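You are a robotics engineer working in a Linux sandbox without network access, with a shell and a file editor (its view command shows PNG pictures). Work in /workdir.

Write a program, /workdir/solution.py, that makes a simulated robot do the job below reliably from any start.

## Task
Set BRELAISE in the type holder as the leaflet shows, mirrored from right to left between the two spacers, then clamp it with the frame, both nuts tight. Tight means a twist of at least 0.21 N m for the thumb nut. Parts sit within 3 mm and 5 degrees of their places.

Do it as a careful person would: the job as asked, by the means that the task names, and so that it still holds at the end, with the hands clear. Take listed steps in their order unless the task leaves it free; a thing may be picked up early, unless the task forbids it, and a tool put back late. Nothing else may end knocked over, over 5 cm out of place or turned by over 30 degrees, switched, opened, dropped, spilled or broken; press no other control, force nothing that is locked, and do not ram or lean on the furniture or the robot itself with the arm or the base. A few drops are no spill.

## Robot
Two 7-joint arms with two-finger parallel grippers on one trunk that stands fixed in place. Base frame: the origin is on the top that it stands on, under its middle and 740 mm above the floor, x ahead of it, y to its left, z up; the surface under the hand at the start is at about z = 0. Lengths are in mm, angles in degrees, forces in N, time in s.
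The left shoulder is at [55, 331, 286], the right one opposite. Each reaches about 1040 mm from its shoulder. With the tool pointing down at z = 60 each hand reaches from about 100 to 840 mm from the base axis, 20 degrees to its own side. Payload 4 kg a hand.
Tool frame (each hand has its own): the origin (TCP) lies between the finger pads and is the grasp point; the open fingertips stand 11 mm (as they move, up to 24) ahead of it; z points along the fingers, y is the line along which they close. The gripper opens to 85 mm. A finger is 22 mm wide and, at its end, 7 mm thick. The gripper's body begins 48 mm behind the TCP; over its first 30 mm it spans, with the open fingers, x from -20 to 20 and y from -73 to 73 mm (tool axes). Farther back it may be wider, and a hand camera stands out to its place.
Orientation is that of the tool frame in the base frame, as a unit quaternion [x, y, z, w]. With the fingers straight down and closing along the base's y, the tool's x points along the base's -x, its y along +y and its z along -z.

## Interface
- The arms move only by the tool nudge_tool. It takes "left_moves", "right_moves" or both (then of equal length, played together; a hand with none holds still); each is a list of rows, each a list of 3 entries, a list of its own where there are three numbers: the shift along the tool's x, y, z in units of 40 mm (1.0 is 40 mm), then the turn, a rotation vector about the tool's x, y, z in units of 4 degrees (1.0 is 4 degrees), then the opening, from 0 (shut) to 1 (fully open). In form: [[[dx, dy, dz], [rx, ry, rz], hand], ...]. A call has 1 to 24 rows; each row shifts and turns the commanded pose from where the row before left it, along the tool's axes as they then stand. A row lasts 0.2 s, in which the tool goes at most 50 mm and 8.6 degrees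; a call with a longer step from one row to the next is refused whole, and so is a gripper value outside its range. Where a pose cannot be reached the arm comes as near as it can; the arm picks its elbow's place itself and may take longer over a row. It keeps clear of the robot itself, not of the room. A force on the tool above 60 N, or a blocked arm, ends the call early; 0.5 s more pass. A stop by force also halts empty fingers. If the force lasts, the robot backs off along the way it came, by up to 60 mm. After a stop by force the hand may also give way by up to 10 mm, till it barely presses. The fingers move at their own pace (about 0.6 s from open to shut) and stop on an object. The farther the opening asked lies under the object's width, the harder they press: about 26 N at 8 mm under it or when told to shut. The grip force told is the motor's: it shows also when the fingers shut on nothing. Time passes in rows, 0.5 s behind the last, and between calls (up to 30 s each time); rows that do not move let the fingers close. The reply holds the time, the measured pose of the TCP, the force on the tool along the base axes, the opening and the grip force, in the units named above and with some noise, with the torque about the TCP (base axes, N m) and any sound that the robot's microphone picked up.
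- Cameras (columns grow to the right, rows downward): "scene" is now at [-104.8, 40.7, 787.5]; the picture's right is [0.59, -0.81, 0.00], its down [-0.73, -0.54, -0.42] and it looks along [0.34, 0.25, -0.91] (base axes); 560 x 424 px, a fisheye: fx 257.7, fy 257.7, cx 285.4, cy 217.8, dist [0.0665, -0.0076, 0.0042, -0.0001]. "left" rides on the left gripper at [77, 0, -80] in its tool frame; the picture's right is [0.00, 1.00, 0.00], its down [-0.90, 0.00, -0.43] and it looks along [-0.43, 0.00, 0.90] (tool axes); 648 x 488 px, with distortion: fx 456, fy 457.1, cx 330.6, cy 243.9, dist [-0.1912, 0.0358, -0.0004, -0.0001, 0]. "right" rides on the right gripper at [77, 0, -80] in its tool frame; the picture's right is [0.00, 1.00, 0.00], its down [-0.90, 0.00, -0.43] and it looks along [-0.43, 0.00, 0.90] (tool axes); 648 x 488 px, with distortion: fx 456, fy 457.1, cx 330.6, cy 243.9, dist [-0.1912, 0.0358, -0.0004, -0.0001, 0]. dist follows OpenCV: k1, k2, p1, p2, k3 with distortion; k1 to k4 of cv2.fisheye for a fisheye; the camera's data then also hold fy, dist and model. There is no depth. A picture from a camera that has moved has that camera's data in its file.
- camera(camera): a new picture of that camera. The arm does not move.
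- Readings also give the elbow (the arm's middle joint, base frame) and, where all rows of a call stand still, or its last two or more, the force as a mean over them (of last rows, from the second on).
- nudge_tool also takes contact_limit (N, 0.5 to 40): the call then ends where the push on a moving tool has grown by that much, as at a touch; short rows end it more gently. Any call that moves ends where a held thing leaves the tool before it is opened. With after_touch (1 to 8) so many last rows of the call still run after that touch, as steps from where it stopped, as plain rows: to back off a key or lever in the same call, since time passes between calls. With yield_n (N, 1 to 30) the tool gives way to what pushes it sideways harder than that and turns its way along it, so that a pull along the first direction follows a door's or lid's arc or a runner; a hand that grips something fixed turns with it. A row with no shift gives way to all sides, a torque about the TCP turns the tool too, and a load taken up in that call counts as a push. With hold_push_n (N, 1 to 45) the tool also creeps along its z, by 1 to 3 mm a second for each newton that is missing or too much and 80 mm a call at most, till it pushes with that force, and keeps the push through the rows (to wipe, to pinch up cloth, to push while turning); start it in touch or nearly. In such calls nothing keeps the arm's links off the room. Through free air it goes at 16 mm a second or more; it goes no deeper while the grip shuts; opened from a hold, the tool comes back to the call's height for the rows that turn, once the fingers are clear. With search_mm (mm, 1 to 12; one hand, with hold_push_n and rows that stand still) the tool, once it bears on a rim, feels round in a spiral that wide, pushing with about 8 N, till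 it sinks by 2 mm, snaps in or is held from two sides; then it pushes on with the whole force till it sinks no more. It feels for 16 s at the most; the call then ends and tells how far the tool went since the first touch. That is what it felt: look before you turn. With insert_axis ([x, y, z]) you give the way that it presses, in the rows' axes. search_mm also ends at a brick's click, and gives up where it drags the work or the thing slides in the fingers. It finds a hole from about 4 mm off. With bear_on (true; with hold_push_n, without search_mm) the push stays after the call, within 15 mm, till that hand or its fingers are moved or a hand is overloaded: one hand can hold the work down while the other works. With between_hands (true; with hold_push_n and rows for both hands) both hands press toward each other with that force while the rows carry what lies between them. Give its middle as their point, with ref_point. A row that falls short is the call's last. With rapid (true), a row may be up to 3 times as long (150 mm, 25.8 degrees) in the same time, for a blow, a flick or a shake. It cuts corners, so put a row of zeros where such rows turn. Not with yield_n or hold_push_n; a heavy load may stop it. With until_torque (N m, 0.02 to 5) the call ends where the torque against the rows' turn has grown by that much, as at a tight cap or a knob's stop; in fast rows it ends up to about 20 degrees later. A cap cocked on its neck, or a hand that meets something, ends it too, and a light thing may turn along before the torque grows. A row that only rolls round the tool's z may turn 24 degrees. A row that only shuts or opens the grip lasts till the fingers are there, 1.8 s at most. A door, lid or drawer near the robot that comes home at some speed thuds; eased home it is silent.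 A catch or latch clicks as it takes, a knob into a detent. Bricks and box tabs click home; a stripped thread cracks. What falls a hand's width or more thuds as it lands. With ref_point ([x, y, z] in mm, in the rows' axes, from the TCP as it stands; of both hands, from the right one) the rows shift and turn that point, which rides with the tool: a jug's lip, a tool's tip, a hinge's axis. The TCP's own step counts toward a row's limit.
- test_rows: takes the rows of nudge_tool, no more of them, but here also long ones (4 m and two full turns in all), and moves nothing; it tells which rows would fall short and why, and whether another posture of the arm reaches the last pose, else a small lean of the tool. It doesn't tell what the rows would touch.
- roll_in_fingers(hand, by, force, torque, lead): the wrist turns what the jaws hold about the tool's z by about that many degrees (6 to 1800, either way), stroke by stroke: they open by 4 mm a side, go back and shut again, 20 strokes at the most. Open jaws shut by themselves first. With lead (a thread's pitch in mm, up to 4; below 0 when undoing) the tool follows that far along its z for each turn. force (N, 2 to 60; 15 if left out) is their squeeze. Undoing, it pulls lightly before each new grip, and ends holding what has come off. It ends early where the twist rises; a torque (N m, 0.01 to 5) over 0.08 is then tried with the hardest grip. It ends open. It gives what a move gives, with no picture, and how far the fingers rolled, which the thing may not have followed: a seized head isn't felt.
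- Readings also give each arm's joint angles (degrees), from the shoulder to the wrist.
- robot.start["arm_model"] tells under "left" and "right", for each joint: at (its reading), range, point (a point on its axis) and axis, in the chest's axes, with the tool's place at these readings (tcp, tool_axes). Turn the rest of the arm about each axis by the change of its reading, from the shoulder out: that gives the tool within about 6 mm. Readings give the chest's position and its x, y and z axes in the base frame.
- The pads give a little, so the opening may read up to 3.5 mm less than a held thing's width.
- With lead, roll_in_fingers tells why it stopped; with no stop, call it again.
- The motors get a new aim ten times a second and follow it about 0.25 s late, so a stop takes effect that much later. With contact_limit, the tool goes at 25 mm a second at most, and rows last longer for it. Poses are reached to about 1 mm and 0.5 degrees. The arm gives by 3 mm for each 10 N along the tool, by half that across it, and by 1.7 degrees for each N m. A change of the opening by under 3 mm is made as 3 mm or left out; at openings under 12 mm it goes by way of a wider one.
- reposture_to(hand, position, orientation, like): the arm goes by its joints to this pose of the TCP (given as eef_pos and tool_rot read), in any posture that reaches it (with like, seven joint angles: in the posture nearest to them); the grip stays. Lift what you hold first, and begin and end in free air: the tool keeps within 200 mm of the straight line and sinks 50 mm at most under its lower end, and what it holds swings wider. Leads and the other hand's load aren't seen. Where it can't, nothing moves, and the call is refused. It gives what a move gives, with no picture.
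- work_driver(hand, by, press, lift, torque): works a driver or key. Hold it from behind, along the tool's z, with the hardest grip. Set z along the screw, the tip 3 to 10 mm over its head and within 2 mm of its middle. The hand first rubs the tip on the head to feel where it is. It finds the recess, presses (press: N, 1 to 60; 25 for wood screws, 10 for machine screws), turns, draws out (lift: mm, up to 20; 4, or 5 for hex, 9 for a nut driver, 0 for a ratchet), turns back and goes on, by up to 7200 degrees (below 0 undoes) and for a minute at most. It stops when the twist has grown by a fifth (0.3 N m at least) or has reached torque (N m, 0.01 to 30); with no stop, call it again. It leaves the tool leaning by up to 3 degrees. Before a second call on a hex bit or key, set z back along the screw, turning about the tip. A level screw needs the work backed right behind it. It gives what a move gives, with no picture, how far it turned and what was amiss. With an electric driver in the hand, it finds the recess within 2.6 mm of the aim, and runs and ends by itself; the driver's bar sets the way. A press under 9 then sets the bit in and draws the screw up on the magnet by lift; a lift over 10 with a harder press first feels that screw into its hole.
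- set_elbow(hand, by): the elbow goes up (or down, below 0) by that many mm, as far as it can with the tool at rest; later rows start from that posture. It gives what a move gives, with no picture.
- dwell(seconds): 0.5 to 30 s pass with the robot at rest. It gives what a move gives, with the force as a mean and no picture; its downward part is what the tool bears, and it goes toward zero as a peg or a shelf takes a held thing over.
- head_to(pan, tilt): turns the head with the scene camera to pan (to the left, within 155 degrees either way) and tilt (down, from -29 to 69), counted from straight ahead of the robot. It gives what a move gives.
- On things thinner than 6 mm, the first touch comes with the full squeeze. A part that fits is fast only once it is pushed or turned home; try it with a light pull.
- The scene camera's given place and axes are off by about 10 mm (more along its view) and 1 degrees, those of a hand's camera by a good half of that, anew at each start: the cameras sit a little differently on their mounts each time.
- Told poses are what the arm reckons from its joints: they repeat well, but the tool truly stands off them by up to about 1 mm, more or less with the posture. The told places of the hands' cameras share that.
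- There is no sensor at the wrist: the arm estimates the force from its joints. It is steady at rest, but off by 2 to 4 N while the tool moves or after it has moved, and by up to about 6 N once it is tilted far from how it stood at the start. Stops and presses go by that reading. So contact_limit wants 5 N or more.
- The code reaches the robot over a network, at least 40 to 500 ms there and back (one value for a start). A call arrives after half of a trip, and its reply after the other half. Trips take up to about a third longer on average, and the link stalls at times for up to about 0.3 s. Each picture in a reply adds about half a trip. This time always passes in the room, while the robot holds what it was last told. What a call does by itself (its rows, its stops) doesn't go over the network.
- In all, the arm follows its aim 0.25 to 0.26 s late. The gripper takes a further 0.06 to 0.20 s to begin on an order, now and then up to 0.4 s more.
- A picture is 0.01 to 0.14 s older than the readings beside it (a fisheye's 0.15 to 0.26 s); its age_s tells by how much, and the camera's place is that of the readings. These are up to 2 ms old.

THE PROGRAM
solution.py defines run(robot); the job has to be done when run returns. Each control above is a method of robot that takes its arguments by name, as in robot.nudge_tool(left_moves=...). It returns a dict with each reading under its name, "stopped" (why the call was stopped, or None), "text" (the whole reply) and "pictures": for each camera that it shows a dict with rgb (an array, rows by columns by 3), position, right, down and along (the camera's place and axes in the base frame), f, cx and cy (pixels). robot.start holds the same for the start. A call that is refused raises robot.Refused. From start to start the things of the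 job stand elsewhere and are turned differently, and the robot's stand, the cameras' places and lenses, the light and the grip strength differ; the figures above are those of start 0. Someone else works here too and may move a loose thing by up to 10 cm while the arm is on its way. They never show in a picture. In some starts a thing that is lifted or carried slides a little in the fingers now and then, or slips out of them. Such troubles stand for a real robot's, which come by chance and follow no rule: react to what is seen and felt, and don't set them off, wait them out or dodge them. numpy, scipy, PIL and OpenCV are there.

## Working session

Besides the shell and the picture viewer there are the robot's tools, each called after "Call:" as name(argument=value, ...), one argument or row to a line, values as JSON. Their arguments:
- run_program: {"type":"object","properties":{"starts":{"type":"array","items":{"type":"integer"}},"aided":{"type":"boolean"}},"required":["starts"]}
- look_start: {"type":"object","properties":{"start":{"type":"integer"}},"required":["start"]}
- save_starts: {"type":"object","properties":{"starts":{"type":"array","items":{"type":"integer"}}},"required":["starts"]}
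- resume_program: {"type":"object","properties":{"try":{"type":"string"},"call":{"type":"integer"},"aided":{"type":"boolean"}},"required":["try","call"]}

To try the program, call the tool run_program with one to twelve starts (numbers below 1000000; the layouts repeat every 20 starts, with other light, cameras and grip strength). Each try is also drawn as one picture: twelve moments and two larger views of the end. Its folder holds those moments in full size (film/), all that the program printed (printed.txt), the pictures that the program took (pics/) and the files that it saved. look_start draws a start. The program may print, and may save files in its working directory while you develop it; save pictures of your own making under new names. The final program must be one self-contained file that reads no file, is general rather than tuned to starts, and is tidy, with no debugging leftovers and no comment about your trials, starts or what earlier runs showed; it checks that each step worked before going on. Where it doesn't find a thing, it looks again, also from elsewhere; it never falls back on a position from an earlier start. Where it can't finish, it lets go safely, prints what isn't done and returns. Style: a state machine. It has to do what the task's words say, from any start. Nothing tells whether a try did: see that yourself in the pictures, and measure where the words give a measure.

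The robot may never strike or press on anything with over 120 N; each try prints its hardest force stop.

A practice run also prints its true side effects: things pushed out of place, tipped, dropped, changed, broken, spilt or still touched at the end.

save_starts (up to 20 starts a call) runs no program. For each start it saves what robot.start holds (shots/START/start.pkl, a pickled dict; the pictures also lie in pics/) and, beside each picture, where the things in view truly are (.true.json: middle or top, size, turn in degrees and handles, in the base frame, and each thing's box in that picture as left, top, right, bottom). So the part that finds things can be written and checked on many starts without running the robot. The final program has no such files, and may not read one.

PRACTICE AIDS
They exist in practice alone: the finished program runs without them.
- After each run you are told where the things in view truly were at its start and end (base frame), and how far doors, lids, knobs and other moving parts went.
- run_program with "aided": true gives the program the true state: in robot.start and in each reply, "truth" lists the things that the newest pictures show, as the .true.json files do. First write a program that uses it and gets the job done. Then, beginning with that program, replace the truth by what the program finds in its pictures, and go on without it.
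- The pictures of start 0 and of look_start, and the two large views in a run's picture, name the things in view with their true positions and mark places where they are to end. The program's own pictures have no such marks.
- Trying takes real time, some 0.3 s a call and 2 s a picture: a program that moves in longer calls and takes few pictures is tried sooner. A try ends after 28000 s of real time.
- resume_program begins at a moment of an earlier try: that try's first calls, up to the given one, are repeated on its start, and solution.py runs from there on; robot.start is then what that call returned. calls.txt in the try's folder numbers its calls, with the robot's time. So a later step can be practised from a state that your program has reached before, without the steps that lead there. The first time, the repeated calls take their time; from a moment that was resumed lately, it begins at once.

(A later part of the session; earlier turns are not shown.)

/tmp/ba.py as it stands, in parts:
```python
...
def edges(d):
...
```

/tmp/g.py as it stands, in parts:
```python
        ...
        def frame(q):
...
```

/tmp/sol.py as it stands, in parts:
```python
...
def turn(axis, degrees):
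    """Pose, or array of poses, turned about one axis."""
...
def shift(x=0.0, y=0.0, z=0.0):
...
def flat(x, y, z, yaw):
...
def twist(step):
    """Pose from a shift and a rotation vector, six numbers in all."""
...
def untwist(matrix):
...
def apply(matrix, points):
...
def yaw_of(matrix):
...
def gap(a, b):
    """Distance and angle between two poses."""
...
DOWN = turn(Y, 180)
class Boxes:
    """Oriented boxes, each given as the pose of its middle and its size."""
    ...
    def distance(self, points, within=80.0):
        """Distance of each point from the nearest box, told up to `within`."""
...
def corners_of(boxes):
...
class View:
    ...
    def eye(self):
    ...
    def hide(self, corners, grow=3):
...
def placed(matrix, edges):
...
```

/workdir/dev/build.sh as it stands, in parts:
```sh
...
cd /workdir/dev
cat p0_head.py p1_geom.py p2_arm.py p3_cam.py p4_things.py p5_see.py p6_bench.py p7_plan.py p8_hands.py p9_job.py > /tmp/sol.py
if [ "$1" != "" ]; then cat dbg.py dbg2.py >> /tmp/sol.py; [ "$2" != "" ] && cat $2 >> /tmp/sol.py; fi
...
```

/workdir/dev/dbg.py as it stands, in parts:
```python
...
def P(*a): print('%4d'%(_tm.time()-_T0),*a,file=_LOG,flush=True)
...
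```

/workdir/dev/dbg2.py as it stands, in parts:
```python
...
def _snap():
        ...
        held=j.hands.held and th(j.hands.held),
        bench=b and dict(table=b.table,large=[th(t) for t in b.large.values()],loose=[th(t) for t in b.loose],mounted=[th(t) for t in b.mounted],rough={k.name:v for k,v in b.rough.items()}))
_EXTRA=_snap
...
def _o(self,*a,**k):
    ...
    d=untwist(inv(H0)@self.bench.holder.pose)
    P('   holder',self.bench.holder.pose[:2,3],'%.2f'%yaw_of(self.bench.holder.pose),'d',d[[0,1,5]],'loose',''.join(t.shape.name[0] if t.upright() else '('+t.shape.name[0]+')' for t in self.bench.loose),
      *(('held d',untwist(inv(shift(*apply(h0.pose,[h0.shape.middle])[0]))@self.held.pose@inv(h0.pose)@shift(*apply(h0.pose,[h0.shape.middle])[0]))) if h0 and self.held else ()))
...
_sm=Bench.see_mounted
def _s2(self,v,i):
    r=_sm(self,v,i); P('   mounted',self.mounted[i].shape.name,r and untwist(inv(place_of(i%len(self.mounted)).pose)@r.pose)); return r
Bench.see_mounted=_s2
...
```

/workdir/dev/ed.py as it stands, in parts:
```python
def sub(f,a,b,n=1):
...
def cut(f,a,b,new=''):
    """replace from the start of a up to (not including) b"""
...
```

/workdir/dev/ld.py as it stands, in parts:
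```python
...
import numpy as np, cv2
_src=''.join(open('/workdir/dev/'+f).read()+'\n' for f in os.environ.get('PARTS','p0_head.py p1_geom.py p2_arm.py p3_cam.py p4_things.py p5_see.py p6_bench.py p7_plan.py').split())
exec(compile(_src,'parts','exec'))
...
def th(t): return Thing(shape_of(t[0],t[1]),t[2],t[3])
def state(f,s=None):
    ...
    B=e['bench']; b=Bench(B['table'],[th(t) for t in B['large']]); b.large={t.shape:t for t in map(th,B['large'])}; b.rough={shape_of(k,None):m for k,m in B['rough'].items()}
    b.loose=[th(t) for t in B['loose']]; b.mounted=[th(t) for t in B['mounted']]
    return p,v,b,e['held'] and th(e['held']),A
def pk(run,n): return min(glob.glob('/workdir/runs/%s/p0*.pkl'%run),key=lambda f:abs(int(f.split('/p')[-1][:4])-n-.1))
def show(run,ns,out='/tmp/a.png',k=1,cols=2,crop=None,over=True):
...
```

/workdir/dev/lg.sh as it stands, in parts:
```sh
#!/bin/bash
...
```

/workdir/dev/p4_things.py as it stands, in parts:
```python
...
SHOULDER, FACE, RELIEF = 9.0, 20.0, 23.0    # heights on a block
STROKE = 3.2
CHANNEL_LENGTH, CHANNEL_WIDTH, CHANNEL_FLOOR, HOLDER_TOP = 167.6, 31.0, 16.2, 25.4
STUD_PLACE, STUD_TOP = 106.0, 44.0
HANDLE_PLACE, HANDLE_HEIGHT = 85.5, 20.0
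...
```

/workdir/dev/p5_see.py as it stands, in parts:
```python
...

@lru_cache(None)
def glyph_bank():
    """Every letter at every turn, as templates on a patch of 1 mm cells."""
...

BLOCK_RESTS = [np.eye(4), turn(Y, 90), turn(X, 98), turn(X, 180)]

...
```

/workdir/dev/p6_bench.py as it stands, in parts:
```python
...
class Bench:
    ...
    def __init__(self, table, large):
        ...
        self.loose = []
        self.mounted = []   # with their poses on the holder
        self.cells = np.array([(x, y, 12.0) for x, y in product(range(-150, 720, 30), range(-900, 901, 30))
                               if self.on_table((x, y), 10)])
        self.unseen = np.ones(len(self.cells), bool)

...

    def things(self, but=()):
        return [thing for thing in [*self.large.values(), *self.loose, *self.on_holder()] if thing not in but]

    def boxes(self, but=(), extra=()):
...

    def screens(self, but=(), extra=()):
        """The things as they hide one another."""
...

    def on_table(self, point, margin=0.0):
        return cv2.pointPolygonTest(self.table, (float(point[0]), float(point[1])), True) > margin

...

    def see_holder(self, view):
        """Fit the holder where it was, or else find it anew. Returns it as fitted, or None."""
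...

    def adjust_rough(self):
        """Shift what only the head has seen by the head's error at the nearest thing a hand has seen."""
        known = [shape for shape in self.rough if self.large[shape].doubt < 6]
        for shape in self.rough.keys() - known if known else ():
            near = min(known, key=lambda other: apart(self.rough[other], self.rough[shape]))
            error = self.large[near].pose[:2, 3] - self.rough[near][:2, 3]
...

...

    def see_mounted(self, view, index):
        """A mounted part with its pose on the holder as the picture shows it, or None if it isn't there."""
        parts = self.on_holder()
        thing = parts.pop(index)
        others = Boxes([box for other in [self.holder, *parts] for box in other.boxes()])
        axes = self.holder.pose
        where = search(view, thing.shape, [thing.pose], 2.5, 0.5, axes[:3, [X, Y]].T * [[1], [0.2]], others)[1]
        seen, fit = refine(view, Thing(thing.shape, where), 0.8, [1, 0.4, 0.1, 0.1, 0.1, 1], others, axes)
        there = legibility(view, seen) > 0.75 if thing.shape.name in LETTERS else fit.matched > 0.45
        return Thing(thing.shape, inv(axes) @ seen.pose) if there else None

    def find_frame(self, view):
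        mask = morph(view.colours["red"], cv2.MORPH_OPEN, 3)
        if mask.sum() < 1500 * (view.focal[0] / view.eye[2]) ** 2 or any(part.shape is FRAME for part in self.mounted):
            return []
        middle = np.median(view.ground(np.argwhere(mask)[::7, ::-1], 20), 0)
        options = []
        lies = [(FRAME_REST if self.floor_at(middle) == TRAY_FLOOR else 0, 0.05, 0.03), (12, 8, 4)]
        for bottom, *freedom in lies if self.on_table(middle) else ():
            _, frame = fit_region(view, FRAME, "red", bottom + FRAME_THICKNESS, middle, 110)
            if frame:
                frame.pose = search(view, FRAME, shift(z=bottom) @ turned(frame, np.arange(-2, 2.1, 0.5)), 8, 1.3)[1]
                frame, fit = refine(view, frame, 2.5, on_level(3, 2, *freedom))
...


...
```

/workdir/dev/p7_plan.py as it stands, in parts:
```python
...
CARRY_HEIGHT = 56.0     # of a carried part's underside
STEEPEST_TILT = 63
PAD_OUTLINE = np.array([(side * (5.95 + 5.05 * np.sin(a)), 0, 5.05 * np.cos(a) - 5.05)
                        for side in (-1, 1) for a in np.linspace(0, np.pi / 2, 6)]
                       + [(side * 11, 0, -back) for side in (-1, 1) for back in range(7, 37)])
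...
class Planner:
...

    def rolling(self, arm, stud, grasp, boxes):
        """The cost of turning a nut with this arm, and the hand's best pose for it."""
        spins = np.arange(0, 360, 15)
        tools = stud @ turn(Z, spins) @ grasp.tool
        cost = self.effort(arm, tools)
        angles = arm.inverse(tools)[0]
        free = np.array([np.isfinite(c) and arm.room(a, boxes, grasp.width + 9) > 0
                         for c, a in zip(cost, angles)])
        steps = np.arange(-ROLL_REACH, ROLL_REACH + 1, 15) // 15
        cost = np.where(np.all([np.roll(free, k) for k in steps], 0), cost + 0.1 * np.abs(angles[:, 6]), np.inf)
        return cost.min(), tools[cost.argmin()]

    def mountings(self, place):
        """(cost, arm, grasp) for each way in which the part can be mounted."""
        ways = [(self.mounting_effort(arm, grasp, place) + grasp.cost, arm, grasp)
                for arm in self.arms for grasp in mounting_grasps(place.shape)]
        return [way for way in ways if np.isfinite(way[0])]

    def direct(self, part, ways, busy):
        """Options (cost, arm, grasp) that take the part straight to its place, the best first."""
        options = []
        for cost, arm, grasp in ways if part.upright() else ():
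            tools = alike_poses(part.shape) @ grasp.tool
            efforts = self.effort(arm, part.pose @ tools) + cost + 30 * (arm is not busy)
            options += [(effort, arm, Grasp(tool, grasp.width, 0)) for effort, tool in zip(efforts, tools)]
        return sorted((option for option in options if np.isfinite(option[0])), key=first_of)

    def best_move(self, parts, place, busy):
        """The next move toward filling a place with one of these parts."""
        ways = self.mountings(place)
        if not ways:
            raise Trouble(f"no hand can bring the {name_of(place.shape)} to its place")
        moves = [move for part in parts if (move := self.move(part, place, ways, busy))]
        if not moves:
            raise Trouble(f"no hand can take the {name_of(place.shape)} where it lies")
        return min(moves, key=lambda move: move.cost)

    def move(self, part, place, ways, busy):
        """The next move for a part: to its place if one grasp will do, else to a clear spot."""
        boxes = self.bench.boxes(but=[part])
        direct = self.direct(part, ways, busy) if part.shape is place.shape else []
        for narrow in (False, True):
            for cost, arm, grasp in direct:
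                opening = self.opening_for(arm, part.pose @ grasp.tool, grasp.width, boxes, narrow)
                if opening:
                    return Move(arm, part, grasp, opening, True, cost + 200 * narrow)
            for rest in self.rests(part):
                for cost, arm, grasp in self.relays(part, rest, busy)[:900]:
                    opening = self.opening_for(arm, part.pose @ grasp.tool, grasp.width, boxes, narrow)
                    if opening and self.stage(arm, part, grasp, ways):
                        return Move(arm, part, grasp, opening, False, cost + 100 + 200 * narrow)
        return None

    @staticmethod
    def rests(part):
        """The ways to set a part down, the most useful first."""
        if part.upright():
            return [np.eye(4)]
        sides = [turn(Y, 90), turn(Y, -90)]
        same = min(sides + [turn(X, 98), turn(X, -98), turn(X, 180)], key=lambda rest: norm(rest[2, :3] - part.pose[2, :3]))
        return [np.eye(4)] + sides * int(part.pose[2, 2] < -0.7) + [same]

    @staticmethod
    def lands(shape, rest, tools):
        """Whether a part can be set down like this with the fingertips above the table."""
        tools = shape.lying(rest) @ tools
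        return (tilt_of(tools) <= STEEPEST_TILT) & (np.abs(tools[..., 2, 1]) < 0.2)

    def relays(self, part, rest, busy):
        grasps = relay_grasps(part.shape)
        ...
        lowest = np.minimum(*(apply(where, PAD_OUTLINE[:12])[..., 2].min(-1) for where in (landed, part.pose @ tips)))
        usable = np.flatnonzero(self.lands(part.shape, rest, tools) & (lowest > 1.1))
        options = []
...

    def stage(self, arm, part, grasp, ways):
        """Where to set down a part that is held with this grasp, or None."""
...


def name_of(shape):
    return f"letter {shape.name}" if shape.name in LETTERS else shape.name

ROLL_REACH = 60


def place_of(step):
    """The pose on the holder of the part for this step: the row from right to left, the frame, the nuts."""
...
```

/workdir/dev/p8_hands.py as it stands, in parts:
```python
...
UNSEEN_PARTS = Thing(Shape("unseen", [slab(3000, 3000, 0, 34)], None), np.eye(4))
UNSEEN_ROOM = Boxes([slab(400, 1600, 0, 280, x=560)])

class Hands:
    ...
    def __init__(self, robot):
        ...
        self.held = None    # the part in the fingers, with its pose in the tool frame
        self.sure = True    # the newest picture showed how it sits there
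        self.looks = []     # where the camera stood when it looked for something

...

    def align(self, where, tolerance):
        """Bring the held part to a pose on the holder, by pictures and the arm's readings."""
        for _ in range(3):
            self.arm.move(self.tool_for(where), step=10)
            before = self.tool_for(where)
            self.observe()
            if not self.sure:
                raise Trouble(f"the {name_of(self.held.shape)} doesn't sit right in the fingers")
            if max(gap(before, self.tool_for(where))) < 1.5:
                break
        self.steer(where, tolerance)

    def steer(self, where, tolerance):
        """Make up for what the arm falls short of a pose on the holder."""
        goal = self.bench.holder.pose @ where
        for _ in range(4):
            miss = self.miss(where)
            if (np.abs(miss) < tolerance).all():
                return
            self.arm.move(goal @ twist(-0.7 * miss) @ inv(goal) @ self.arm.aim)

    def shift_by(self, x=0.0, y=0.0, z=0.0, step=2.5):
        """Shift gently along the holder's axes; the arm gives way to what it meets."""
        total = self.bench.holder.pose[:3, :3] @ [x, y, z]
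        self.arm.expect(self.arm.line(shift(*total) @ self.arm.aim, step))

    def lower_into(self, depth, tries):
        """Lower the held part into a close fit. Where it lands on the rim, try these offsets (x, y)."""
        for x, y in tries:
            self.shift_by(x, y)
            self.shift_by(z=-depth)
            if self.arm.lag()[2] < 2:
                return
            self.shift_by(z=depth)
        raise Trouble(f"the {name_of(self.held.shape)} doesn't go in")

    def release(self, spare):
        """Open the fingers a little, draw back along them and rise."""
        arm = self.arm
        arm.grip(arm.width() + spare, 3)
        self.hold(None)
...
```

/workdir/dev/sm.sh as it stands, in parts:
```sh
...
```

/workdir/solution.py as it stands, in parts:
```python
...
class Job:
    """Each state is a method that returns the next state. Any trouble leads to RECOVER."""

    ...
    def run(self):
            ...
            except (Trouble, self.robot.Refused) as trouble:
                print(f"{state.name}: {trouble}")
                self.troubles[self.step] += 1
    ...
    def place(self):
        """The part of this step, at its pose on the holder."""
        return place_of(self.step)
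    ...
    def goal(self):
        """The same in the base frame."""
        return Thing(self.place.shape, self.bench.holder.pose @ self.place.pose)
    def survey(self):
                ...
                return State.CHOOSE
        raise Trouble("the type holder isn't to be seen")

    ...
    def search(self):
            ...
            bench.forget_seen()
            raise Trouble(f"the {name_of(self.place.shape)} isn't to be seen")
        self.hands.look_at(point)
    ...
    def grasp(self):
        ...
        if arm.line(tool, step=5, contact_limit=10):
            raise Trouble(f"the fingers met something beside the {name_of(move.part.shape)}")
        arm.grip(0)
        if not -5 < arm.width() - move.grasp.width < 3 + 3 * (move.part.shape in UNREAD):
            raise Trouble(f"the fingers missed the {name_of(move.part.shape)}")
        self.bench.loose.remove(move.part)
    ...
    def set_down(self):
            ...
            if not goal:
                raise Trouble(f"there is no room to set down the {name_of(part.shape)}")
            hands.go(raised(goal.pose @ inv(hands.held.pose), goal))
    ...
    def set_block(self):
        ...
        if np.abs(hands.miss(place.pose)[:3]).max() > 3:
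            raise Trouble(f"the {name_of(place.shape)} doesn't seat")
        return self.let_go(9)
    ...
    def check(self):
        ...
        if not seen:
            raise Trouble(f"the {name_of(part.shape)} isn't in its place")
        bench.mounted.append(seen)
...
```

```bash
cd /workdir/dev; cp -r /workdir/dev /workdir/dev_bak1; python - <<'P'
from ed import *
# ---- bench
cut('p6_bench.py','    def see_holder(self, view):','    def adjust_rough','''    def assembly(self):
        """The holder together with its letters and frame, which still show when little else of it does."""
        marks = [placed(part.pose, part.shape.edges[part.shape.edges[:, 2] > (FACE if part.shape in ROW else 0)])
                 for part in self.mounted if part.shape is not NUT]
        boxes = [box for part in self.mounted for box in part.boxes()]
        return replace(HOLDER, boxes=HOLDER.boxes + boxes, edges=np.vstack([HOLDER.edges, *marks]))

    def see_holder(self, view):
        """Fit the holder where it was, or else find it anew."""
        holder = self.holder
        shape = self.assembly() if self.row_proved else HOLDER
        others = self.screens([holder], mounted=not self.row_proved)
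        share = in_view(view, Thing(shape, holder.pose), others) * (norm(holder.middle() - view.eye) < FAR_SIGHT)
        if not holder.doubt:
            if share < 0.15:
                return
            for reach in (0, 4):
                where = search(view, shape, turned(holder, np.linspace(-0.3, 0.3, 1 + reach) * reach), reach, 0.7,
                               others=others)[1]
                seen, fit = refine(view, Thing(shape, where), 1.5, on_level(1.5, 0.6, 0.4), others)
                if fit.matched > 0.5:
                    if fit.spread[:2].max() < 0.3:
                        holder.pose = level(seen.pose)
                    return
        score, seen = find_holder(view, view.hidden == 0)
        if score > 0.15:
            seen, fit = refine(view, Thing(shape, seen.pose), 2.0, on_level(2, 1))
            if fit.matched > 0.5 and in_view(view, seen) > 0.6:
                holder.pose, holder.doubt = level(seen.pose), 0.0
                return
        if share > 0.4:
            holder.doubt = max(holder.doubt, 12.0)

''')
sub('p6_bench.py','''        self.mounted = []   # with their poses on the holder
''','''        self.mounted = []   # with their poses on the holder
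        self.row_proved = False
''')
sub('p6_bench.py','''    def things(self, but=()):
        return [thing for thing in [*self.large.values(), *self.loose, *self.on_holder()] if thing not in but]
''','''    def things(self, but=(), mounted=True):
        return [thing for thing in [*self.large.values(), *self.loose, *self.on_holder() * mounted] if thing not in but]

    def in_the_way(self):
        """The loose parts that lie on top of the holder or in its channel, the leftmost first."""
        space = Boxes([(self.holder.pose @ shift(z=40), (248, 52, 40))])
        found = [part for part in self.loose if space.distance(apply(part.pose, part.shape.edges[:, :3])).min() < 0]
        return sorted(found, key=lambda part: (inv(self.holder.pose) @ part.pose)[0, 3])

    def unmount(self, index, missing):
        """Count the parts from this index on as loose again, except for the missing ones."""
        self.loose += [part for k, part in enumerate(self.on_holder()) if k >= index and k not in missing]
        del self.mounted[index:]
        self.row_proved &= index >= len(ROW)
        self.forget_seen()
''')
cut('p6_bench.py','    def screens(','    def on_table','''    def screens(self, but=(), mounted=True):
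        """The things as they hide one another."""
        return Boxes([box for thing in self.things(but, mounted) for box in thing.boxes()] or [slab(1, 1, -2, -1)])

''')
sub('p6_bench.py',"        for shape in self.rough.keys() - known if known else ():","        for shape in self.rough.keys() - known if known else ():")
sub('p6_bench.py','''        known = [shape for shape in self.rough if self.large[shape].doubt < 6]
        for shape in self.rough.keys() - known if known else ():
''','''        known = [shape for shape in self.rough if self.large[shape].doubt < 6]
        for shape in self.rough.keys() - {HOLDER, *known} if known else ():
''')
cut('p6_bench.py','    def see_mounted','    def find_frame','''    def see_mounted(self, view, index):
        """Measure a mounted part's pose on the holder. Returns whether the picture shows it in its place."""
        parts, axes = self.on_holder(), self.holder.pose
        shape = parts.pop(index).shape
        place = place_of(index).pose
        others = Boxes([box for other in [self.holder, *parts] for box in other.boxes()])
        if shape is NUT:
            where = search(view, shape, [axes @ shift(z=6) @ place], 8, 0.5, np.array([(0, 0, 1), (0.1, 0, 0)]), others)[1]
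            prior, limits = [0.3, 0.3, 2, 0.1, 0.1, 0.1], [2, 2, 14, 2, 2, 2]
        elif shape is FRAME:
            where, prior, limits = axes @ place, [1, 1, 2, 1, 1, 0.5], [2, 2, 1.8, 3, 0.8, 1]
        else:
            where = search(view, shape, [axes @ place], 3.5, 0.5, axes[:3, [X, Y]].T * [[1], [0.2]], others)[1]
            prior, limits = [1, 0.4, 0.1, 0.1, 0.1, 1], [4, 1.5, 1, 2, 2, 5]
        seen, fit = refine(view, Thing(shape, where), 2 if shape is FRAME else 0.8, prior, others, axes)
        there = legibility(view, seen) > 0.75 if shape.name in LETTERS else fit.matched > 0.45 and fit.shown > 25
        if there and (np.abs(untwist(inv(axes @ place) @ seen.pose)) < limits).all():
            self.mounted[index] = Thing(shape, inv(axes) @ seen.pose)
            return True
        return False

''')
sub('p6_bench.py','(12, 8, 4)]','(12, 8, 4), (32, 8, 4)]')
# ---- place_of goes to the things
s=open('p7_plan.py').read(); i=s.index('def name_of'); tail=s[i:].replace('ROLL_REACH = 60\n\n\n','')
open('p7_plan.py','w').write(s[:i].rstrip()+'\n')
t=open('p4_things.py').read().rstrip()+'\n\n\n'+tail.rstrip()+'\n\n\n'; open('p4_things.py','w').write(t)
# ---- planner
sub('p7_plan.py','STEEPEST_TILT = 63\n','STEEPEST_TILT = 63\nROLL_SWEEP = 150        # the hand turns a nut in strokes of about this many degrees\n')
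cut('p7_plan.py','    def rolling(','    def mountings','''    def rolling(self, arm, stud, grasp, boxes):
        """The cost of turning a nut with this arm, and the hand's best pose at the start of a stroke."""
        tools = stud @ turn(Z, range(0, 360, 15)) @ grasp.tool
        cost = self.effort(arm, tools)
        angles = arm.inverse(tools)[0]
        free = np.array([np.isfinite(c) and arm.room(a, boxes, grasp.width + 9) > 0 for c, a in zip(cost, angles)])
        swept = np.all([np.roll(free, k) for k in range(ROLL_SWEEP // 15 + 1)], 0)
        cost = np.where(swept, cost + 0.2 * np.abs(angles[:, 6] + ROLL_SWEEP / 2), np.inf)
        return cost.min(), tools[cost.argmin()]

    def roller(self, nut, busy):
        """The arm that best turns a nut on its stud, and its pose at the start of a stroke."""
        boxes = Boxes([box for thing in self.bench.things() for box in thing.boxes()
                       if thing.shape is not NUT])
        options = [(*self.rolling(arm, nut.pose, mounting_grasps(NUT)[0], boxes), arm) for arm in self.arms]
        cost, tool, arm = min(options, key=lambda option: option[0] + 60 * (option[2] is not busy))
        if not np.isfinite(cost):
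            raise Trouble("no hand can turn the nut")
        return arm, tool

''')
cut('p7_plan.py','    def direct(','    def best_move','''    def direct(self, part, ways, busy):
        """Options (cost, arm, grasp, pose of the part) that take it straight to its place, the best first."""
        options, poses = [], part.pose @ alike_poses(part.shape)
        for cost, arm, grasp in ways if part.upright() else ():
            efforts = self.effort(arm, poses @ grasp.tool) + cost + 30 * (arm is not busy)
            options += [(effort, arm, grasp, where) for effort, where in zip(efforts, poses) if np.isfinite(effort)]
        return sorted(options, key=first_of)

''')
cut('p7_plan.py','    def best_move','    def relays','''    def best_move(self, parts, place, busy):
        """The next move toward filling a place with one of these parts; with no place, toward clearing them away."""
        ways = self.mountings(place) if place else []
        if place and not ways:
            raise Trouble(f"no hand can bring the {name_of(place.shape)} to its place")
        moves = [move for part in parts if (move := self.move(part, ways if place and part.shape is place.shape else [], busy))]
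        if not moves:
            raise Trouble(f"no hand can take the {name_of(parts[0].shape)} where it lies")
        return min(moves, key=lambda move: move.cost)

    def move(self, part, ways, busy):
        """The next move for a part: to its place if one grasp will do, else to a clear spot."""
        boxes = self.bench.boxes(but=[part])
        direct = self.direct(part, ways, busy)
        relays = [(rest, self.relays(part, rest, busy)[:600]) for rest in self.rests(part)] if not direct else None
        for narrow in (False, True):
            for cost, arm, grasp, where in direct:
                opening = self.opening_for(arm, where @ grasp.tool, grasp.width, boxes, narrow)
                if opening:
                    return Move(arm, Thing(part.shape, where), grasp, opening, True, cost + 200 * narrow)
            relays = relays or [(rest, self.relays(part, rest, busy)[:600]) for rest in self.rests(part)]
            for rest, options in relays:
                for cost, arm, grasp in options:
                    opening = self.opening_for(arm, part.pose @ grasp.tool, grasp.width, boxes, narrow)
                    if opening and self.stage(arm, part, grasp, ways, [rest]):
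                        return Move(arm, part, grasp, opening, False, cost + 100 + 200 * narrow)
        return None

    @staticmethod
    def rests(part):
        """The ways to set a part down, the most useful first."""
        if part.upright() or part.shape is FRAME:
            return [np.eye(4)]
        sides = [turn(Y, 90), turn(Y, -90)]
        same = min(sides + [turn(X, END_LEAN), turn(X, -END_LEAN), turn(X, 180)],
                   key=lambda rest: norm(rest[2, :3] - part.pose[2, :3]))
        return [np.eye(4)] + sides * int(part.pose[2, 2] < -0.7) + [same]

    @staticmethod
    def above_table(tools):
        """Whether the hand can work at these poses, with its body and its camera clear of the table."""
        spheres = hand_spheres(50.0)
        spheres = spheres[spheres[:, 2] < -15]
        lowest = (apply(tools, spheres[:, :3])[..., 2] - spheres[:, 3] - spheres[:, 4]).min(-1)
        return (lowest > 3) & (tilt_of(tools) <= STEEPEST_TILT)

    def lands(self, shape, rest, tools):
        """Whether a part that is held like this can be set down in this way."""
        tools = shape.lying(rest) @ tools
        return self.above_table(tools) & (np.abs(tools[..., 2, 1]) < 0.2)

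''')
sub('p7_plan.py','''        relays = [(rest, self.relays(part, rest, busy)[:600]) for rest in self.rests(part)] if not direct else None
''','''        relays = None
''')
sub('p7_plan.py','usable = np.flatnonzero(self.lands(part.shape, rest, tools) & (lowest > 1.1))','usable = np.flatnonzero(self.lands(part.shape, rest, tools) & self.above_table(part.pose @ tools) & (lowest > 1.1))')
sub('p7_plan.py','def stage(self, arm, part, grasp, ways):','def stage(self, arm, part, grasp, ways, rests):')
sub('p7_plan.py','''        for rest in self.rests(part):
            if not (spots''','''        for rest in rests:
            if not (spots''')
sub('p4_things.py','STROKE = 3.2\n','STROKE = 3.2\nEND_LEAN = 98                               # a block that lies on its end is turned by this\n')
sub('p5_see.py','turn(X, 98)','turn(X, END_LEAN)')
P
cat > p8_hands.py.new <<'E'
E
rm p8_hands.py.new; python - <<'P'
from ed import *
sub('p8_hands.py','''        self.sure = True    # the newest picture showed how it sits there
''','''        self.sure = True    # the newest picture showed how it sits there
''')
cut('p8_hands.py','    def align(',None,'''    def align(self, where, tolerance):
        """Bring the held part to a pose on the holder, by pictures and the arm's readings."""
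        for _ in range(3):
            self.arm.move(self.tool_for(where), step=10)
            before = self.tool_for(where)
            self.watch()
            if max(gap(before, self.tool_for(where))) < 1.5:
                break
        self.steer(where, tolerance)

    def watch(self):
        """Observe while mounting a part; both it and the holder have to show."""
        self.observe()
        if self.bench.holder.doubt:
            raise Trouble("the type holder isn't where it was")
        if not self.sure:
            raise Trouble(f"the {name_of(self.held.shape)} doesn't sit right in the fingers")

    def steer(self, where, tolerance):
        """Make up for what the arm falls short of a pose on the holder."""
        goal = self.bench.holder.pose @ where
        for _ in range(4):
            miss = self.miss(where)
            if (np.abs(miss) < tolerance).all():
                return
            self.arm.move(goal @ twist(-0.7 * miss) @ inv(goal) @ self.arm.aim)

    def shift_by(self, x=0.0, y=0.0, z=0.0):
        """Shift gently along the holder's axes; the arm gives way to what it meets."""
        total = self.bench.holder.pose[:3, :3] @ [x, y, z]
        self.arm.expect(self.arm.line(shift(*total) @ self.arm.aim, 2.5))

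    def lower(self, depth, wiggle):
        """Go straight down, or down a helix of this radius to feel for a close fit."""
        count, start = int(np.ceil(depth / (0.35 if wiggle else 2.5))), self.arm.aim
        helix = [shift(wiggle * np.cos(k), wiggle * np.sin(k), -depth * k / count) @ start for k in range(1, count)]
        self.arm.expect(self.arm.follow(helix + [shift(z=-depth) @ start]))

    def roll(self, degrees):
        """Turn a nut clockwise with the fingers. Returns whether the twist rose to the tightening torque."""
        arm = self.arm
        reply = self.link.call("roll_in_fingers", hand=arm.name, by=degrees, force=15, torque=NUT_TORQUE, lead=NUT_LEAD)
        arm.aim, arm.opening = arm.pose(), arm.width()
        return "torque asked" in (reply["stopped"] or "")

    def release(self, spare):
        """Open the fingers a little and draw back along them."""
        arm = self.arm
        arm.grip(arm.width() + spare, 3)
        self.hold(None)
        why = arm.line(arm.aim @ shift(z=-HOVER), step=14)
        arm.expect(why != "out of reach" and why)

    def retreat(self):
        """Leave an awkward posture for an easy one, high above the table."""
        arm = self.arm
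        outward = (arm.aim[:3, 3] - arm.shoulder) * [1, 1, 0]
        spot = arm.shoulder * [1, 1, 0] + outward / norm(outward) * np.clip(norm(outward), 380, 560)
        arm.line(shift(z=max(130 - arm.aim[2, 3], 0)) @ arm.aim, step=14)
        ready = flat(*spot[:2], 330, np.degrees(np.arctan2(outward[1], outward[0])) + 180) @ DOWN
        arm.reposture(arm.inverse(ready)[0])
''')
sub('p8_hands.py','UNSEEN_ROOM = ','NUT_TORQUE, NUT_LEAD = 0.4, 1.0\nUNSEEN_ROOM = ')
P
cat > p9_job.py <<'E'


# ---------------------------------------------------------------------------------------------
# The job, as a state machine
# ---------------------------------------------------------------------------------------------

STEPS = [*ROW, FRAME, NUT, NUT]
MOST_TROUBLES, MOST_STATES = 12, 260    # in any one step, before the job is given up
LOOKS = 4                               # a part counts as missing once so many views don't show it
WIGGLES = (0.0, 0.0, 1.3, 2.2)


class State(Enum):
    SURVEY = auto()         # find the table and the large things with the head
    CHOOSE = auto()         # decide what to do next
    SEARCH = auto()         # look for the next part with a hand's camera
    APPROACH = auto()       # go above a part and look at it closely
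    GRASP = auto()
    SET_DOWN = auto()       # stand the held part on a clear spot, to take it anew
    SET_BLOCK = auto()
    LAY_FRAME = auto()
    START_NUT = auto()
    CHECK = auto()          # see that the part just let go sits in its place
    PROOFREAD = auto()      # read the whole row before it is clamped
    TIGHTEN = auto()
    RECOVER = auto()
    FINISH = auto()
    DONE = auto()


class Job:
    """Each state is a method that returns the next state. Any trouble leads to RECOVER."""

    def __init__(self, robot):
        self.robot = robot
        self.hands = Hands(robot)
        self.bench = self.planner = self.move = None
        self.last_seen = None           # where the search for the next part begins
        self.nuts = {}                  # for the step of each started nut: the twists that it still has to bear
        self.inspected = set()
        self.troubles, self.states = Counter(), Counter()
        self.given_up = False

    def run(self, state=State.SURVEY):
        while state is not State.DONE:
            self.states[self.step] += 1
            if self.states[self.step] > MOST_STATES or self.troubles[self.step] > MOST_TROUBLES:
                self.given_up = True
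            if self.given_up and state is not State.FINISH and not self.hands.holds():
                state = State.FINISH
            try:
                state = getattr(self, state.name.lower())()
            except (Trouble, self.robot.Refused) as trouble:
                print(f"{state.name}: {trouble}")
                self.troubles[self.step] += 1
                state = State.FINISH if self.given_up else State.RECOVER

    @property
    def step(self):
        return len(self.bench.mounted) if self.bench else 0

    @property
    def place(self):
        """The part of this step, at its pose on the holder."""
        return place_of(self.step)

    @property
    def goal(self):
        """The same in the base frame."""
        return Thing(self.place.shape, self.bench.holder.pose @ self.place.pose)

    def survey(self):
        hands = self.hands
        for arm in hands.arms:
            hands.park(arm)
        for pan, tilt in ((0, 62), (25, 58), (-25, 58), (0, 48), (50, 62), (-50, 62)):
            table, things = read_scene(hands.survey(pan, tilt))
            if any(thing.shape is HOLDER for thing in things):
                self.bench = hands.bench = Bench(table, things)
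                self.planner = Planner(self.bench, hands.arms)
                return State.CHOOSE
        raise Trouble("the type holder isn't to be seen")

    def choose(self):
        bench = self.bench
        self.move = None
        if bench.holder.doubt:
            self.hands.look_at(bench.holder.middle(), 290)
            return State.CHOOSE
        if any(self.nuts.values()):
            return State.TIGHTEN
        if self.step == len(STEPS):
            return State.FINISH
        if self.step == len(ROW) and not bench.row_proved:
            return State.PROOFREAD
        parts, goal, strays = self.candidates(), self.goal, bench.in_the_way()
        if strays:
            parts, goal = strays[:1], goal if len(strays) == 1 and strays[0] in parts else None
        if not parts:
            return State.SEARCH
        for tray in bench.doubtful_beside(parts + [self.goal]):
            if tray.shape not in self.inspected:
                self.inspected.add(tray.shape)
                self.hands.look_at(tray.middle(), 330)
                return State.CHOOSE
        self.move = self.planner.best_move(parts, goal, self.hands.arm)
        return State.APPROACH

    def candidates(self):
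        """The loose parts that may be the one for this step."""
        shape = self.place.shape
        parts = [part for part in self.bench.loose if part.shape is shape]
        if not parts and shape.name in LETTERS:
            parts = [part for part in self.bench.loose if part.shape in UNREAD and not part.upright()]
        return parts

    def search(self):
        bench = self.bench
        home = bench.large.get(TYPE_TRAY if self.place.shape in ROW else CLAMP_TRAY, bench.holder)
        point = bench.next_unseen(home.middle() if self.last_seen is None else self.last_seen)
        if point is None:
            bench.forget_seen()
            raise Trouble(f"the {name_of(self.place.shape)} isn't to be seen")
        self.hands.look_at(point)
        return State.CHOOSE

    def approach(self):
        move, hands = self.move, self.hands
        self.last_seen = move.part.middle()
        arm = hands.engage(move.arm)
        arm.opening = move.opening
        hands.go(move.tool() @ shift(z=-HOVER))
        hands.observe()
        part = self.bench.again(move.part)
        if not part:
            self.bench.forget_seen()
            return State.CHOOSE
        move.part = part
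        clearance = self.planner.clearance(arm, move.tool(), move.grasp.width, move.opening, self.bench.boxes([part]))
        return State.GRASP if clearance > -0.3 else State.CHOOSE

    def grasp(self):
        move, hands, arm = self.move, self.hands, self.hands.arm
        tool = move.tool()
        arm.move(tool @ shift(z=-32), step=14)
        if arm.line(tool, step=5, contact_limit=10):
            raise Trouble(f"the fingers met something beside the {name_of(move.part.shape)}")
        arm.grip(0)
        if not -5 < arm.width() - move.grasp.width < 3 + 3 * (move.part.shape in UNREAD):
            raise Trouble(f"the fingers missed the {name_of(move.part.shape)}")
        self.bench.loose.remove(move.part)
        hands.hold(Thing(move.part.shape, centred(inv(arm.pose()) @ move.part.pose, inv(move.grasp.tool))))
        arm.move(raised(arm.aim, move.part), step=12)
        if not move.mounts:
            return State.SET_DOWN
        return {FRAME: State.LAY_FRAME, NUT: State.START_NUT}.get(move.part.shape, State.SET_BLOCK)

    def set_down(self):
        hands, arm = self.hands, self.hands.arm
        wanted = self.step < len(STEPS) and hands.held.shape is self.place.shape
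        ways = self.planner.mountings(self.goal) if wanted else []
        goal = None
        for _ in range(4):
            part = Thing(hands.held.shape, arm.pose() @ hands.held.pose)
            grasp = Grasp(inv(hands.held.pose), arm.width(), 0)
            if goal and self.bench.boxes().distance(goal.corners()).min() > 20:
                break
            goal = self.planner.stage(arm, part, grasp, ways, self.planner.rests(part))
            if not goal:
                raise Trouble(f"there is no room to set down the {name_of(part.shape)}")
            hands.go(raised(goal.pose @ grasp.tool, goal))
            hands.observe()
        tool = goal.pose @ inv(hands.held.pose)
        arm.move(shift(z=14) @ tool, step=14)
        arm.line(shift(z=-1.5) @ tool, step=3, contact_limit=8)
        self.bench.loose.append(goal)
        self.last_seen = goal.middle()
        hands.release(12)
        hands.observe()
        return State.CHOOSE

    def set_block(self):
        """Lower the block into the channel a little to the left of its place, and slide it up to the row."""
        hands, place, row = self.hands, self.place, self.bench.mounted
        last = self.step == len(ROW) - 1
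        space = (3.0 if last else 5.0) + (max(place_of(self.step - 1).pose[0, 3] - row[-1].pose[0, 3], 0) if row else 0)
        beside = shift(-space) @ place.pose
        hands.go(hands.tool_for(shift(z=CARRY_HEIGHT - CHANNEL_FLOOR) @ beside))
        hands.watch()
        hands.align(shift(z=HOLDER_TOP + 4 - CHANNEL_FLOOR) @ beside, [1.2, 0.35, 1.2, 1, 1.5, 0.7])
        if not pads_clear(hands.held):
            raise Trouble(f"the {name_of(place.shape)} has slid in the fingers")
        if last:
            hands.shift_by(x=space + 1.2)
        for wiggle in WIGGLES:
            hands.lower(9, wiggle)
            if hands.arm.lag()[2] < 2:
                break
            hands.shift_by(z=9)
        else:
            raise Trouble(f"the {name_of(place.shape)} doesn't go into the channel")
        miss = hands.miss(place.pose)
        hands.shift_by(x=(0 if last else 2.5) - miss[0], z=1.5 - miss[2])
        hands.shift_by(z=-3)
        if np.abs(hands.miss(place.pose)[:3]).max() > 3:
            raise Trouble(f"the {name_of(place.shape)} doesn't seat")
        return self.let_go(9)

    def lay_frame(self):
        """Lower the frame onto the studs, over the heads of the blocks, and onto their shoulders."""
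        hands, place = self.hands, self.place
        tolerance = [0.5, 0.35, 1.2, 0.7, 0.5, 0.2]
        heights = [STUD_TOP + 3 - HOLDER_TOP, 14, 6, 0]
        hands.go(hands.tool_for(shift(z=35) @ place.pose))
        hands.watch()
        hands.align(shift(z=heights[0]) @ place.pose, tolerance)
        for high, low in zip(heights, heights[1:]):
            for wiggle in WIGGLES:
                hands.lower(hands.miss(place.pose)[2] - low + (low == 0), wiggle)
                hands.watch()
                miss = hands.miss(shift(z=low) @ place.pose)
                if miss[2] + STUD_PLACE * np.radians(abs(miss[4])) < 2.5:
                    break
                hands.shift_by(z=high - low)
                hands.align(shift(z=high) @ place.pose, tolerance)
            else:
                raise Trouble("the frame doesn't go down")
        return self.let_go(12)

    def start_nut(self):
        """Set the nut on its stud and give it a first turn."""
        hands, arm, bench = self.hands, self.hands.arm, self.bench
        _, tool = self.planner.rolling(arm, self.goal.pose, mounting_grasps(NUT)[0], bench.boxes())
        spin = yaw_of(inv(bench.holder.pose) @ tool @ hands.held.pose)
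        over = shift(z=STUD_TOP + 3 - self.place.pose[2, 3]) @ self.place.pose @ turn(Z, spin)
        hands.go(hands.tool_for(shift(z=20) @ over))
        hands.watch()
        hands.align(over, [0.5, 0.5, 1.2, 1, 1, 9])
        if gap(hands.held.pose, inv(mounting_grasps(NUT)[0].tool))[0] > 4 or tilt_of(arm.aim) > 3:
            raise Trouble("the nut has slid in the fingers")
        hands.shift_by(z=-6)
        if arm.lag()[2] < 1:
            hands.shift_by(z=-4)
        hands.roll(3 * 144)
        return self.let_go(2)

    def let_go(self, spare):
        self.bench.mounted.append(self.place)
        self.hands.release(spare)
        return State.CHECK

    def missing(self, steps, first_view=None):
        """The mounted parts, among those of these steps, that no view shows in their places."""
        bench, steps = self.bench, list(steps)
        for look in range(LOOKS):
            middle = np.mean([bench.on_holder()[step].middle() for step in steps], 0)
            view = first_view if first_view and not look else self.hands.look_at(middle, 200 + 5 * len(steps))
            if view and not bench.holder.doubt:
                steps = [step for step in steps if not bench.see_mounted(view, step)]
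            if not steps:
                break
        return steps

    def check(self):
        bench, step = self.bench, self.step - 1
        part = bench.on_holder()[step]
        self.move = None
        if self.missing([step], self.hands.observe()):
            bench.unmount(step, [step])
            self.last_seen = part.middle()
            raise Trouble(f"the {name_of(part.shape)} isn't in its place")
        if part.shape is NUT:
            self.nuts = {**dict.fromkeys(self.nuts, 1), step: 2}
        self.last_seen = None
        bench.forget_seen()
        return State.CHOOSE

    def proofread(self):
        missing = self.missing(range(1, len(ROW) - 1))
        if missing:
            self.bench.unmount(missing[0], missing)
            raise Trouble(f"the {name_of(ROW[missing[0]])} isn't in its place")
        self.bench.row_proved = True
        return State.CHOOSE

    def tighten(self):
        """Turn a nut until it bears the tightening torque, and see that it then lies on the frame."""
        hands, bench = self.hands, self.bench
        step = max(step for step, twists in self.nuts.items() if twists)
        arm, tool = self.planner.roller(bench.on_holder()[step], hands.arm)
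        hands.engage(arm)
        arm.opening = 2 * NUT_RADIUS + 14
        hands.go(shift(z=HOVER) @ tool)
        before = bench.on_holder()[step].pose
        if not bench.see_mounted(hands.observe(), step) or bench.holder.doubt:
            if self.missing([step]):
                self.nuts.pop(step)
                bench.unmount(step, [step])
                raise Trouble("the nut has come off its stud")
            hands.engage(arm)
            arm.opening = 2 * NUT_RADIUS + 14
            hands.go(shift(z=HOVER) @ tool)
        height = bench.mounted[step].pose[2, 3] - place_of(step).pose[2, 3]
        stud = bench.holder.pose @ shift(z=max(height, 0)) @ place_of(step).pose
        tool = shift(*stud[:3, 3] - before[:3, 3]) @ tool
        arm.move(shift(z=22) @ tool, step=14)
        arm.expect(arm.line(tool, step=5, contact_limit=10))
        twisted = hands.roll(10 * 144)
        hands.release(2)
        if twisted and self.nuts[step] == 1 and height > 2.5:
            raise Trouble("the nut binds before it reaches the frame")
        self.nuts[step] = self.nuts[step] - 1 if twisted else 2
        return State.CHOOSE

    def recover(self):
        hands, arm = self.hands, self.hands.arm
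        if not self.bench:
            return State.SURVEY
        if self.move:
            self.planner.failed += [(arm, self.move.tool()), (arm, arm.aim)]
        self.move = None
        arm.follow([arm.aim] * 3)
        if hands.held and not hands.holds():
            self.last_seen = arm.aim[:3, 3]
            self.bench.forget_seen()
            hands.hold(None)
        if not hands.held and arm.aim[2, 3] < 85:
            hands.release(9)
        hands.rise(arm)
        if np.abs(arm.angles() - arm.inverse(arm.aim, arm.angles())[0]).max() > 30 or not arm.inverse(arm.aim)[1]:
            hands.retreat()
        hands.observe()
        return State.SET_DOWN if hands.held else State.CHOOSE

    def finish(self):
        hands, arm = self.hands, self.hands.arm
        for shape in STEPS[self.step:]:
            print(f"Not done: the {name_of(shape)} isn't mounted")
        for _ in filter(None, self.nuts.values()):
            print("Not done: a nut isn't tight")
        try:
            if hands.holds():
                arm.line(shift(z=-arm.aim[2, 3]) @ arm.aim, step=5, contact_limit=8)
            if hands.holds() or arm.aim[2, 3] < 85:
                hands.release(9)
            hands.park(arm)
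        except (Trouble, self.robot.Refused):
            arm.line(shift(z=100) @ arm.aim)
        return State.DONE


def run(robot):
    Job(robot).run()
E
python - <<'P'
from ed import *
sub('p7_plan.py','''@lru_cache(None)
def relay_grasps''','''def pads_clear(held):
    """Whether a block that is held like this goes to its place without the pads touching rim or neighbour."""
    pad = apply(inv(held.pose) @ shift(z=fingertip(HEAD)), PAD_OUTLINE)
    beside = pad[pad[:, 2] < FACE + 1]
    return len(beside) > 0 and beside[:, 2].min() > SHOULDER + 0.6 and beside[:, 0].max() < held.shape.width / 2 + 0.8


@lru_cache(None)
def relay_grasps''')
sub('p6_bench.py','''    def unmount(''','''    def doubtful_beside(self, parts):
        """The trays that only the head has seen and that may stand close to one of these parts."""
        corners = np.vstack([part.corners() for part in parts])
        return [tray for tray in self.large.values() if tray.shape in TRAY_COLOURS and tray.doubt > 6
                and Boxes(tray.boxes(tray.doubt)).distance(corners).min() < 30]

    def unmount(''')
sub('dbg2.py',"r=_sm(self,v,i); P('   mounted',self.mounted[i].shape.name,r and untwist(inv(place_of(i%len(self.mounted)).pose)@r.pose)); return r","r=_sm(self,v,i); P('   mounted',self.mounted[i].shape.name,np.round(untwist(inv(place_of(i).pose)@self.mounted[i].pose),1) if r else 'NO'); return r")
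sub('dbg2.py',"'d',d[[0,1,5]],'loose'","'d',d[[0,1,5]],'LOST'*bool(self.bench.holder.doubt),'loose'")
sub('dbg2.py',"rough={k.name","proved=b.row_proved,rough={k.name")
sub('ld.py',"b.mounted=[th(t) for t in B['mounted']]","b.mounted=[th(t) for t in B['mounted']]; b.row_proved=B.get('proved',len(b.mounted)>=10)")
P
./build.sh dbg; python - <<'P'
from ld import *
import time
# holder refits on old pictures
for run,ns in (('015_start13',[313,329,331,337,342,344,355,357,361,370,380]),('015_start15',[224,234,236,345,361,363,372,384,386,400,412,414,427])):
  for n in ns:
    p,v,b,held,A=state(pk(run,n))
    if held:
        for box in Thing(held.shape,v.tool@(see_held(v,held) or held).pose).boxes(0.5): v.hide(corners_of([box]))
    H=b.holder.pose; t=time.time(); b.see_holder(v); d=untwist(inv(H)@b.holder.pose)
    k=len(b.mounted)-1; ok=b.see_mounted(v,k)
    print(n,held and held.shape.name,d[[0,1,5]],b.holder.doubt,'%.2fs'%(time.time()-t),b.mounted[k].shape.name,ok and untwist(inv(place_of(k).pose)@b.mounted[k].pose))
P
```

```text
2473 ../solution.py
313 None [-0.03  0.29  0.08] 0.0 0.23s spacer [-0.5   0.2  -0.    0.   -0.02 -0.12]
329 frame [-0.41  1.61 -0.26] 0.0 0.20s spacer False
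331 frame [0. 0. 0.] 12.0 0.23s spacer False
337 frame [ 3.33  1.21 -0.33] 0.0 0.21s spacer False
342 None [-1.04  1.15 -0.37] 0.0 0.29s frame False
344 None [1.34 0.32 0.13] 0.0 0.17s frame False
355 nut [-0.34  0.3  -0.09] 0.0 0.09s frame [-0.34 -0.12  1.53 -0.   -0.17  0.41]
357 nut [-2.54  0.07  0.23] 0.0 0.19s frame False
361 nut [-1.44  0.76  0.06] 0.0 0.10s frame False
370 None [-1.79  0.75  0.09] 0.0 0.28s nut [ 0.87 -0.5   2.97 -0.04  0.02  0.  ]
380 nut [ 0. -0.  0.] 12.0 0.25s nut False
224 None [-0.36 -0.2  -0.04] 0.0 0.14s I [-0.14  0.43  0.03  0.01  0.06  0.08]
234 S [-0.29  0.06  0.01] 0.0 0.07s I [-0.21  0.44  0.03  0.03 -0.02 -0.09]
236 S [ 0.25 -0.15 -0.  ] 0.0 0.08s I False
345 None [ 0.09  0.13 -0.04] 0.0 0.20s spacer [ 0.39 -0.03 -0.02 -0.01 -0.02  0.06]
361 frame [ 0.96 -0.76  0.03] 0.0 0.10s spacer False
363 frame [ 0.  0. -0.] 12.0 0.22s spacer False
372 None [ 0.  0. -0.] 12.0 0.47s frame [ 0.06 -0.04  0.13 -2.31  0.23  0.16]
384 nut [-0.47 -0.3   0.11] 0.0 0.09s frame [-1.04  1.55  0.65 -0.06  0.02 -0.16]
386 nut [-1.07 -0.75  0.29] 0.0 0.09s frame [-0.66  1.68  0.3  -0.26  0.06 -0.25]
400 None [ 0.16 -0.05 -0.08] 0.0 0.18s nut [-1.89  0.42 -0.29  0.02 -0.03 -0.  ]
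412 nut [-0.69  0.15  0.03] 0.0 0.11s nut False
414 nut [2.26 0.3  0.05] 0.0 0.27s nut False
427 None [-0.21 -0.09  0.16] 0.0 0.16s nut [-1.62 -0.23  2.23 -0.04 -0.06  0.  ]
```

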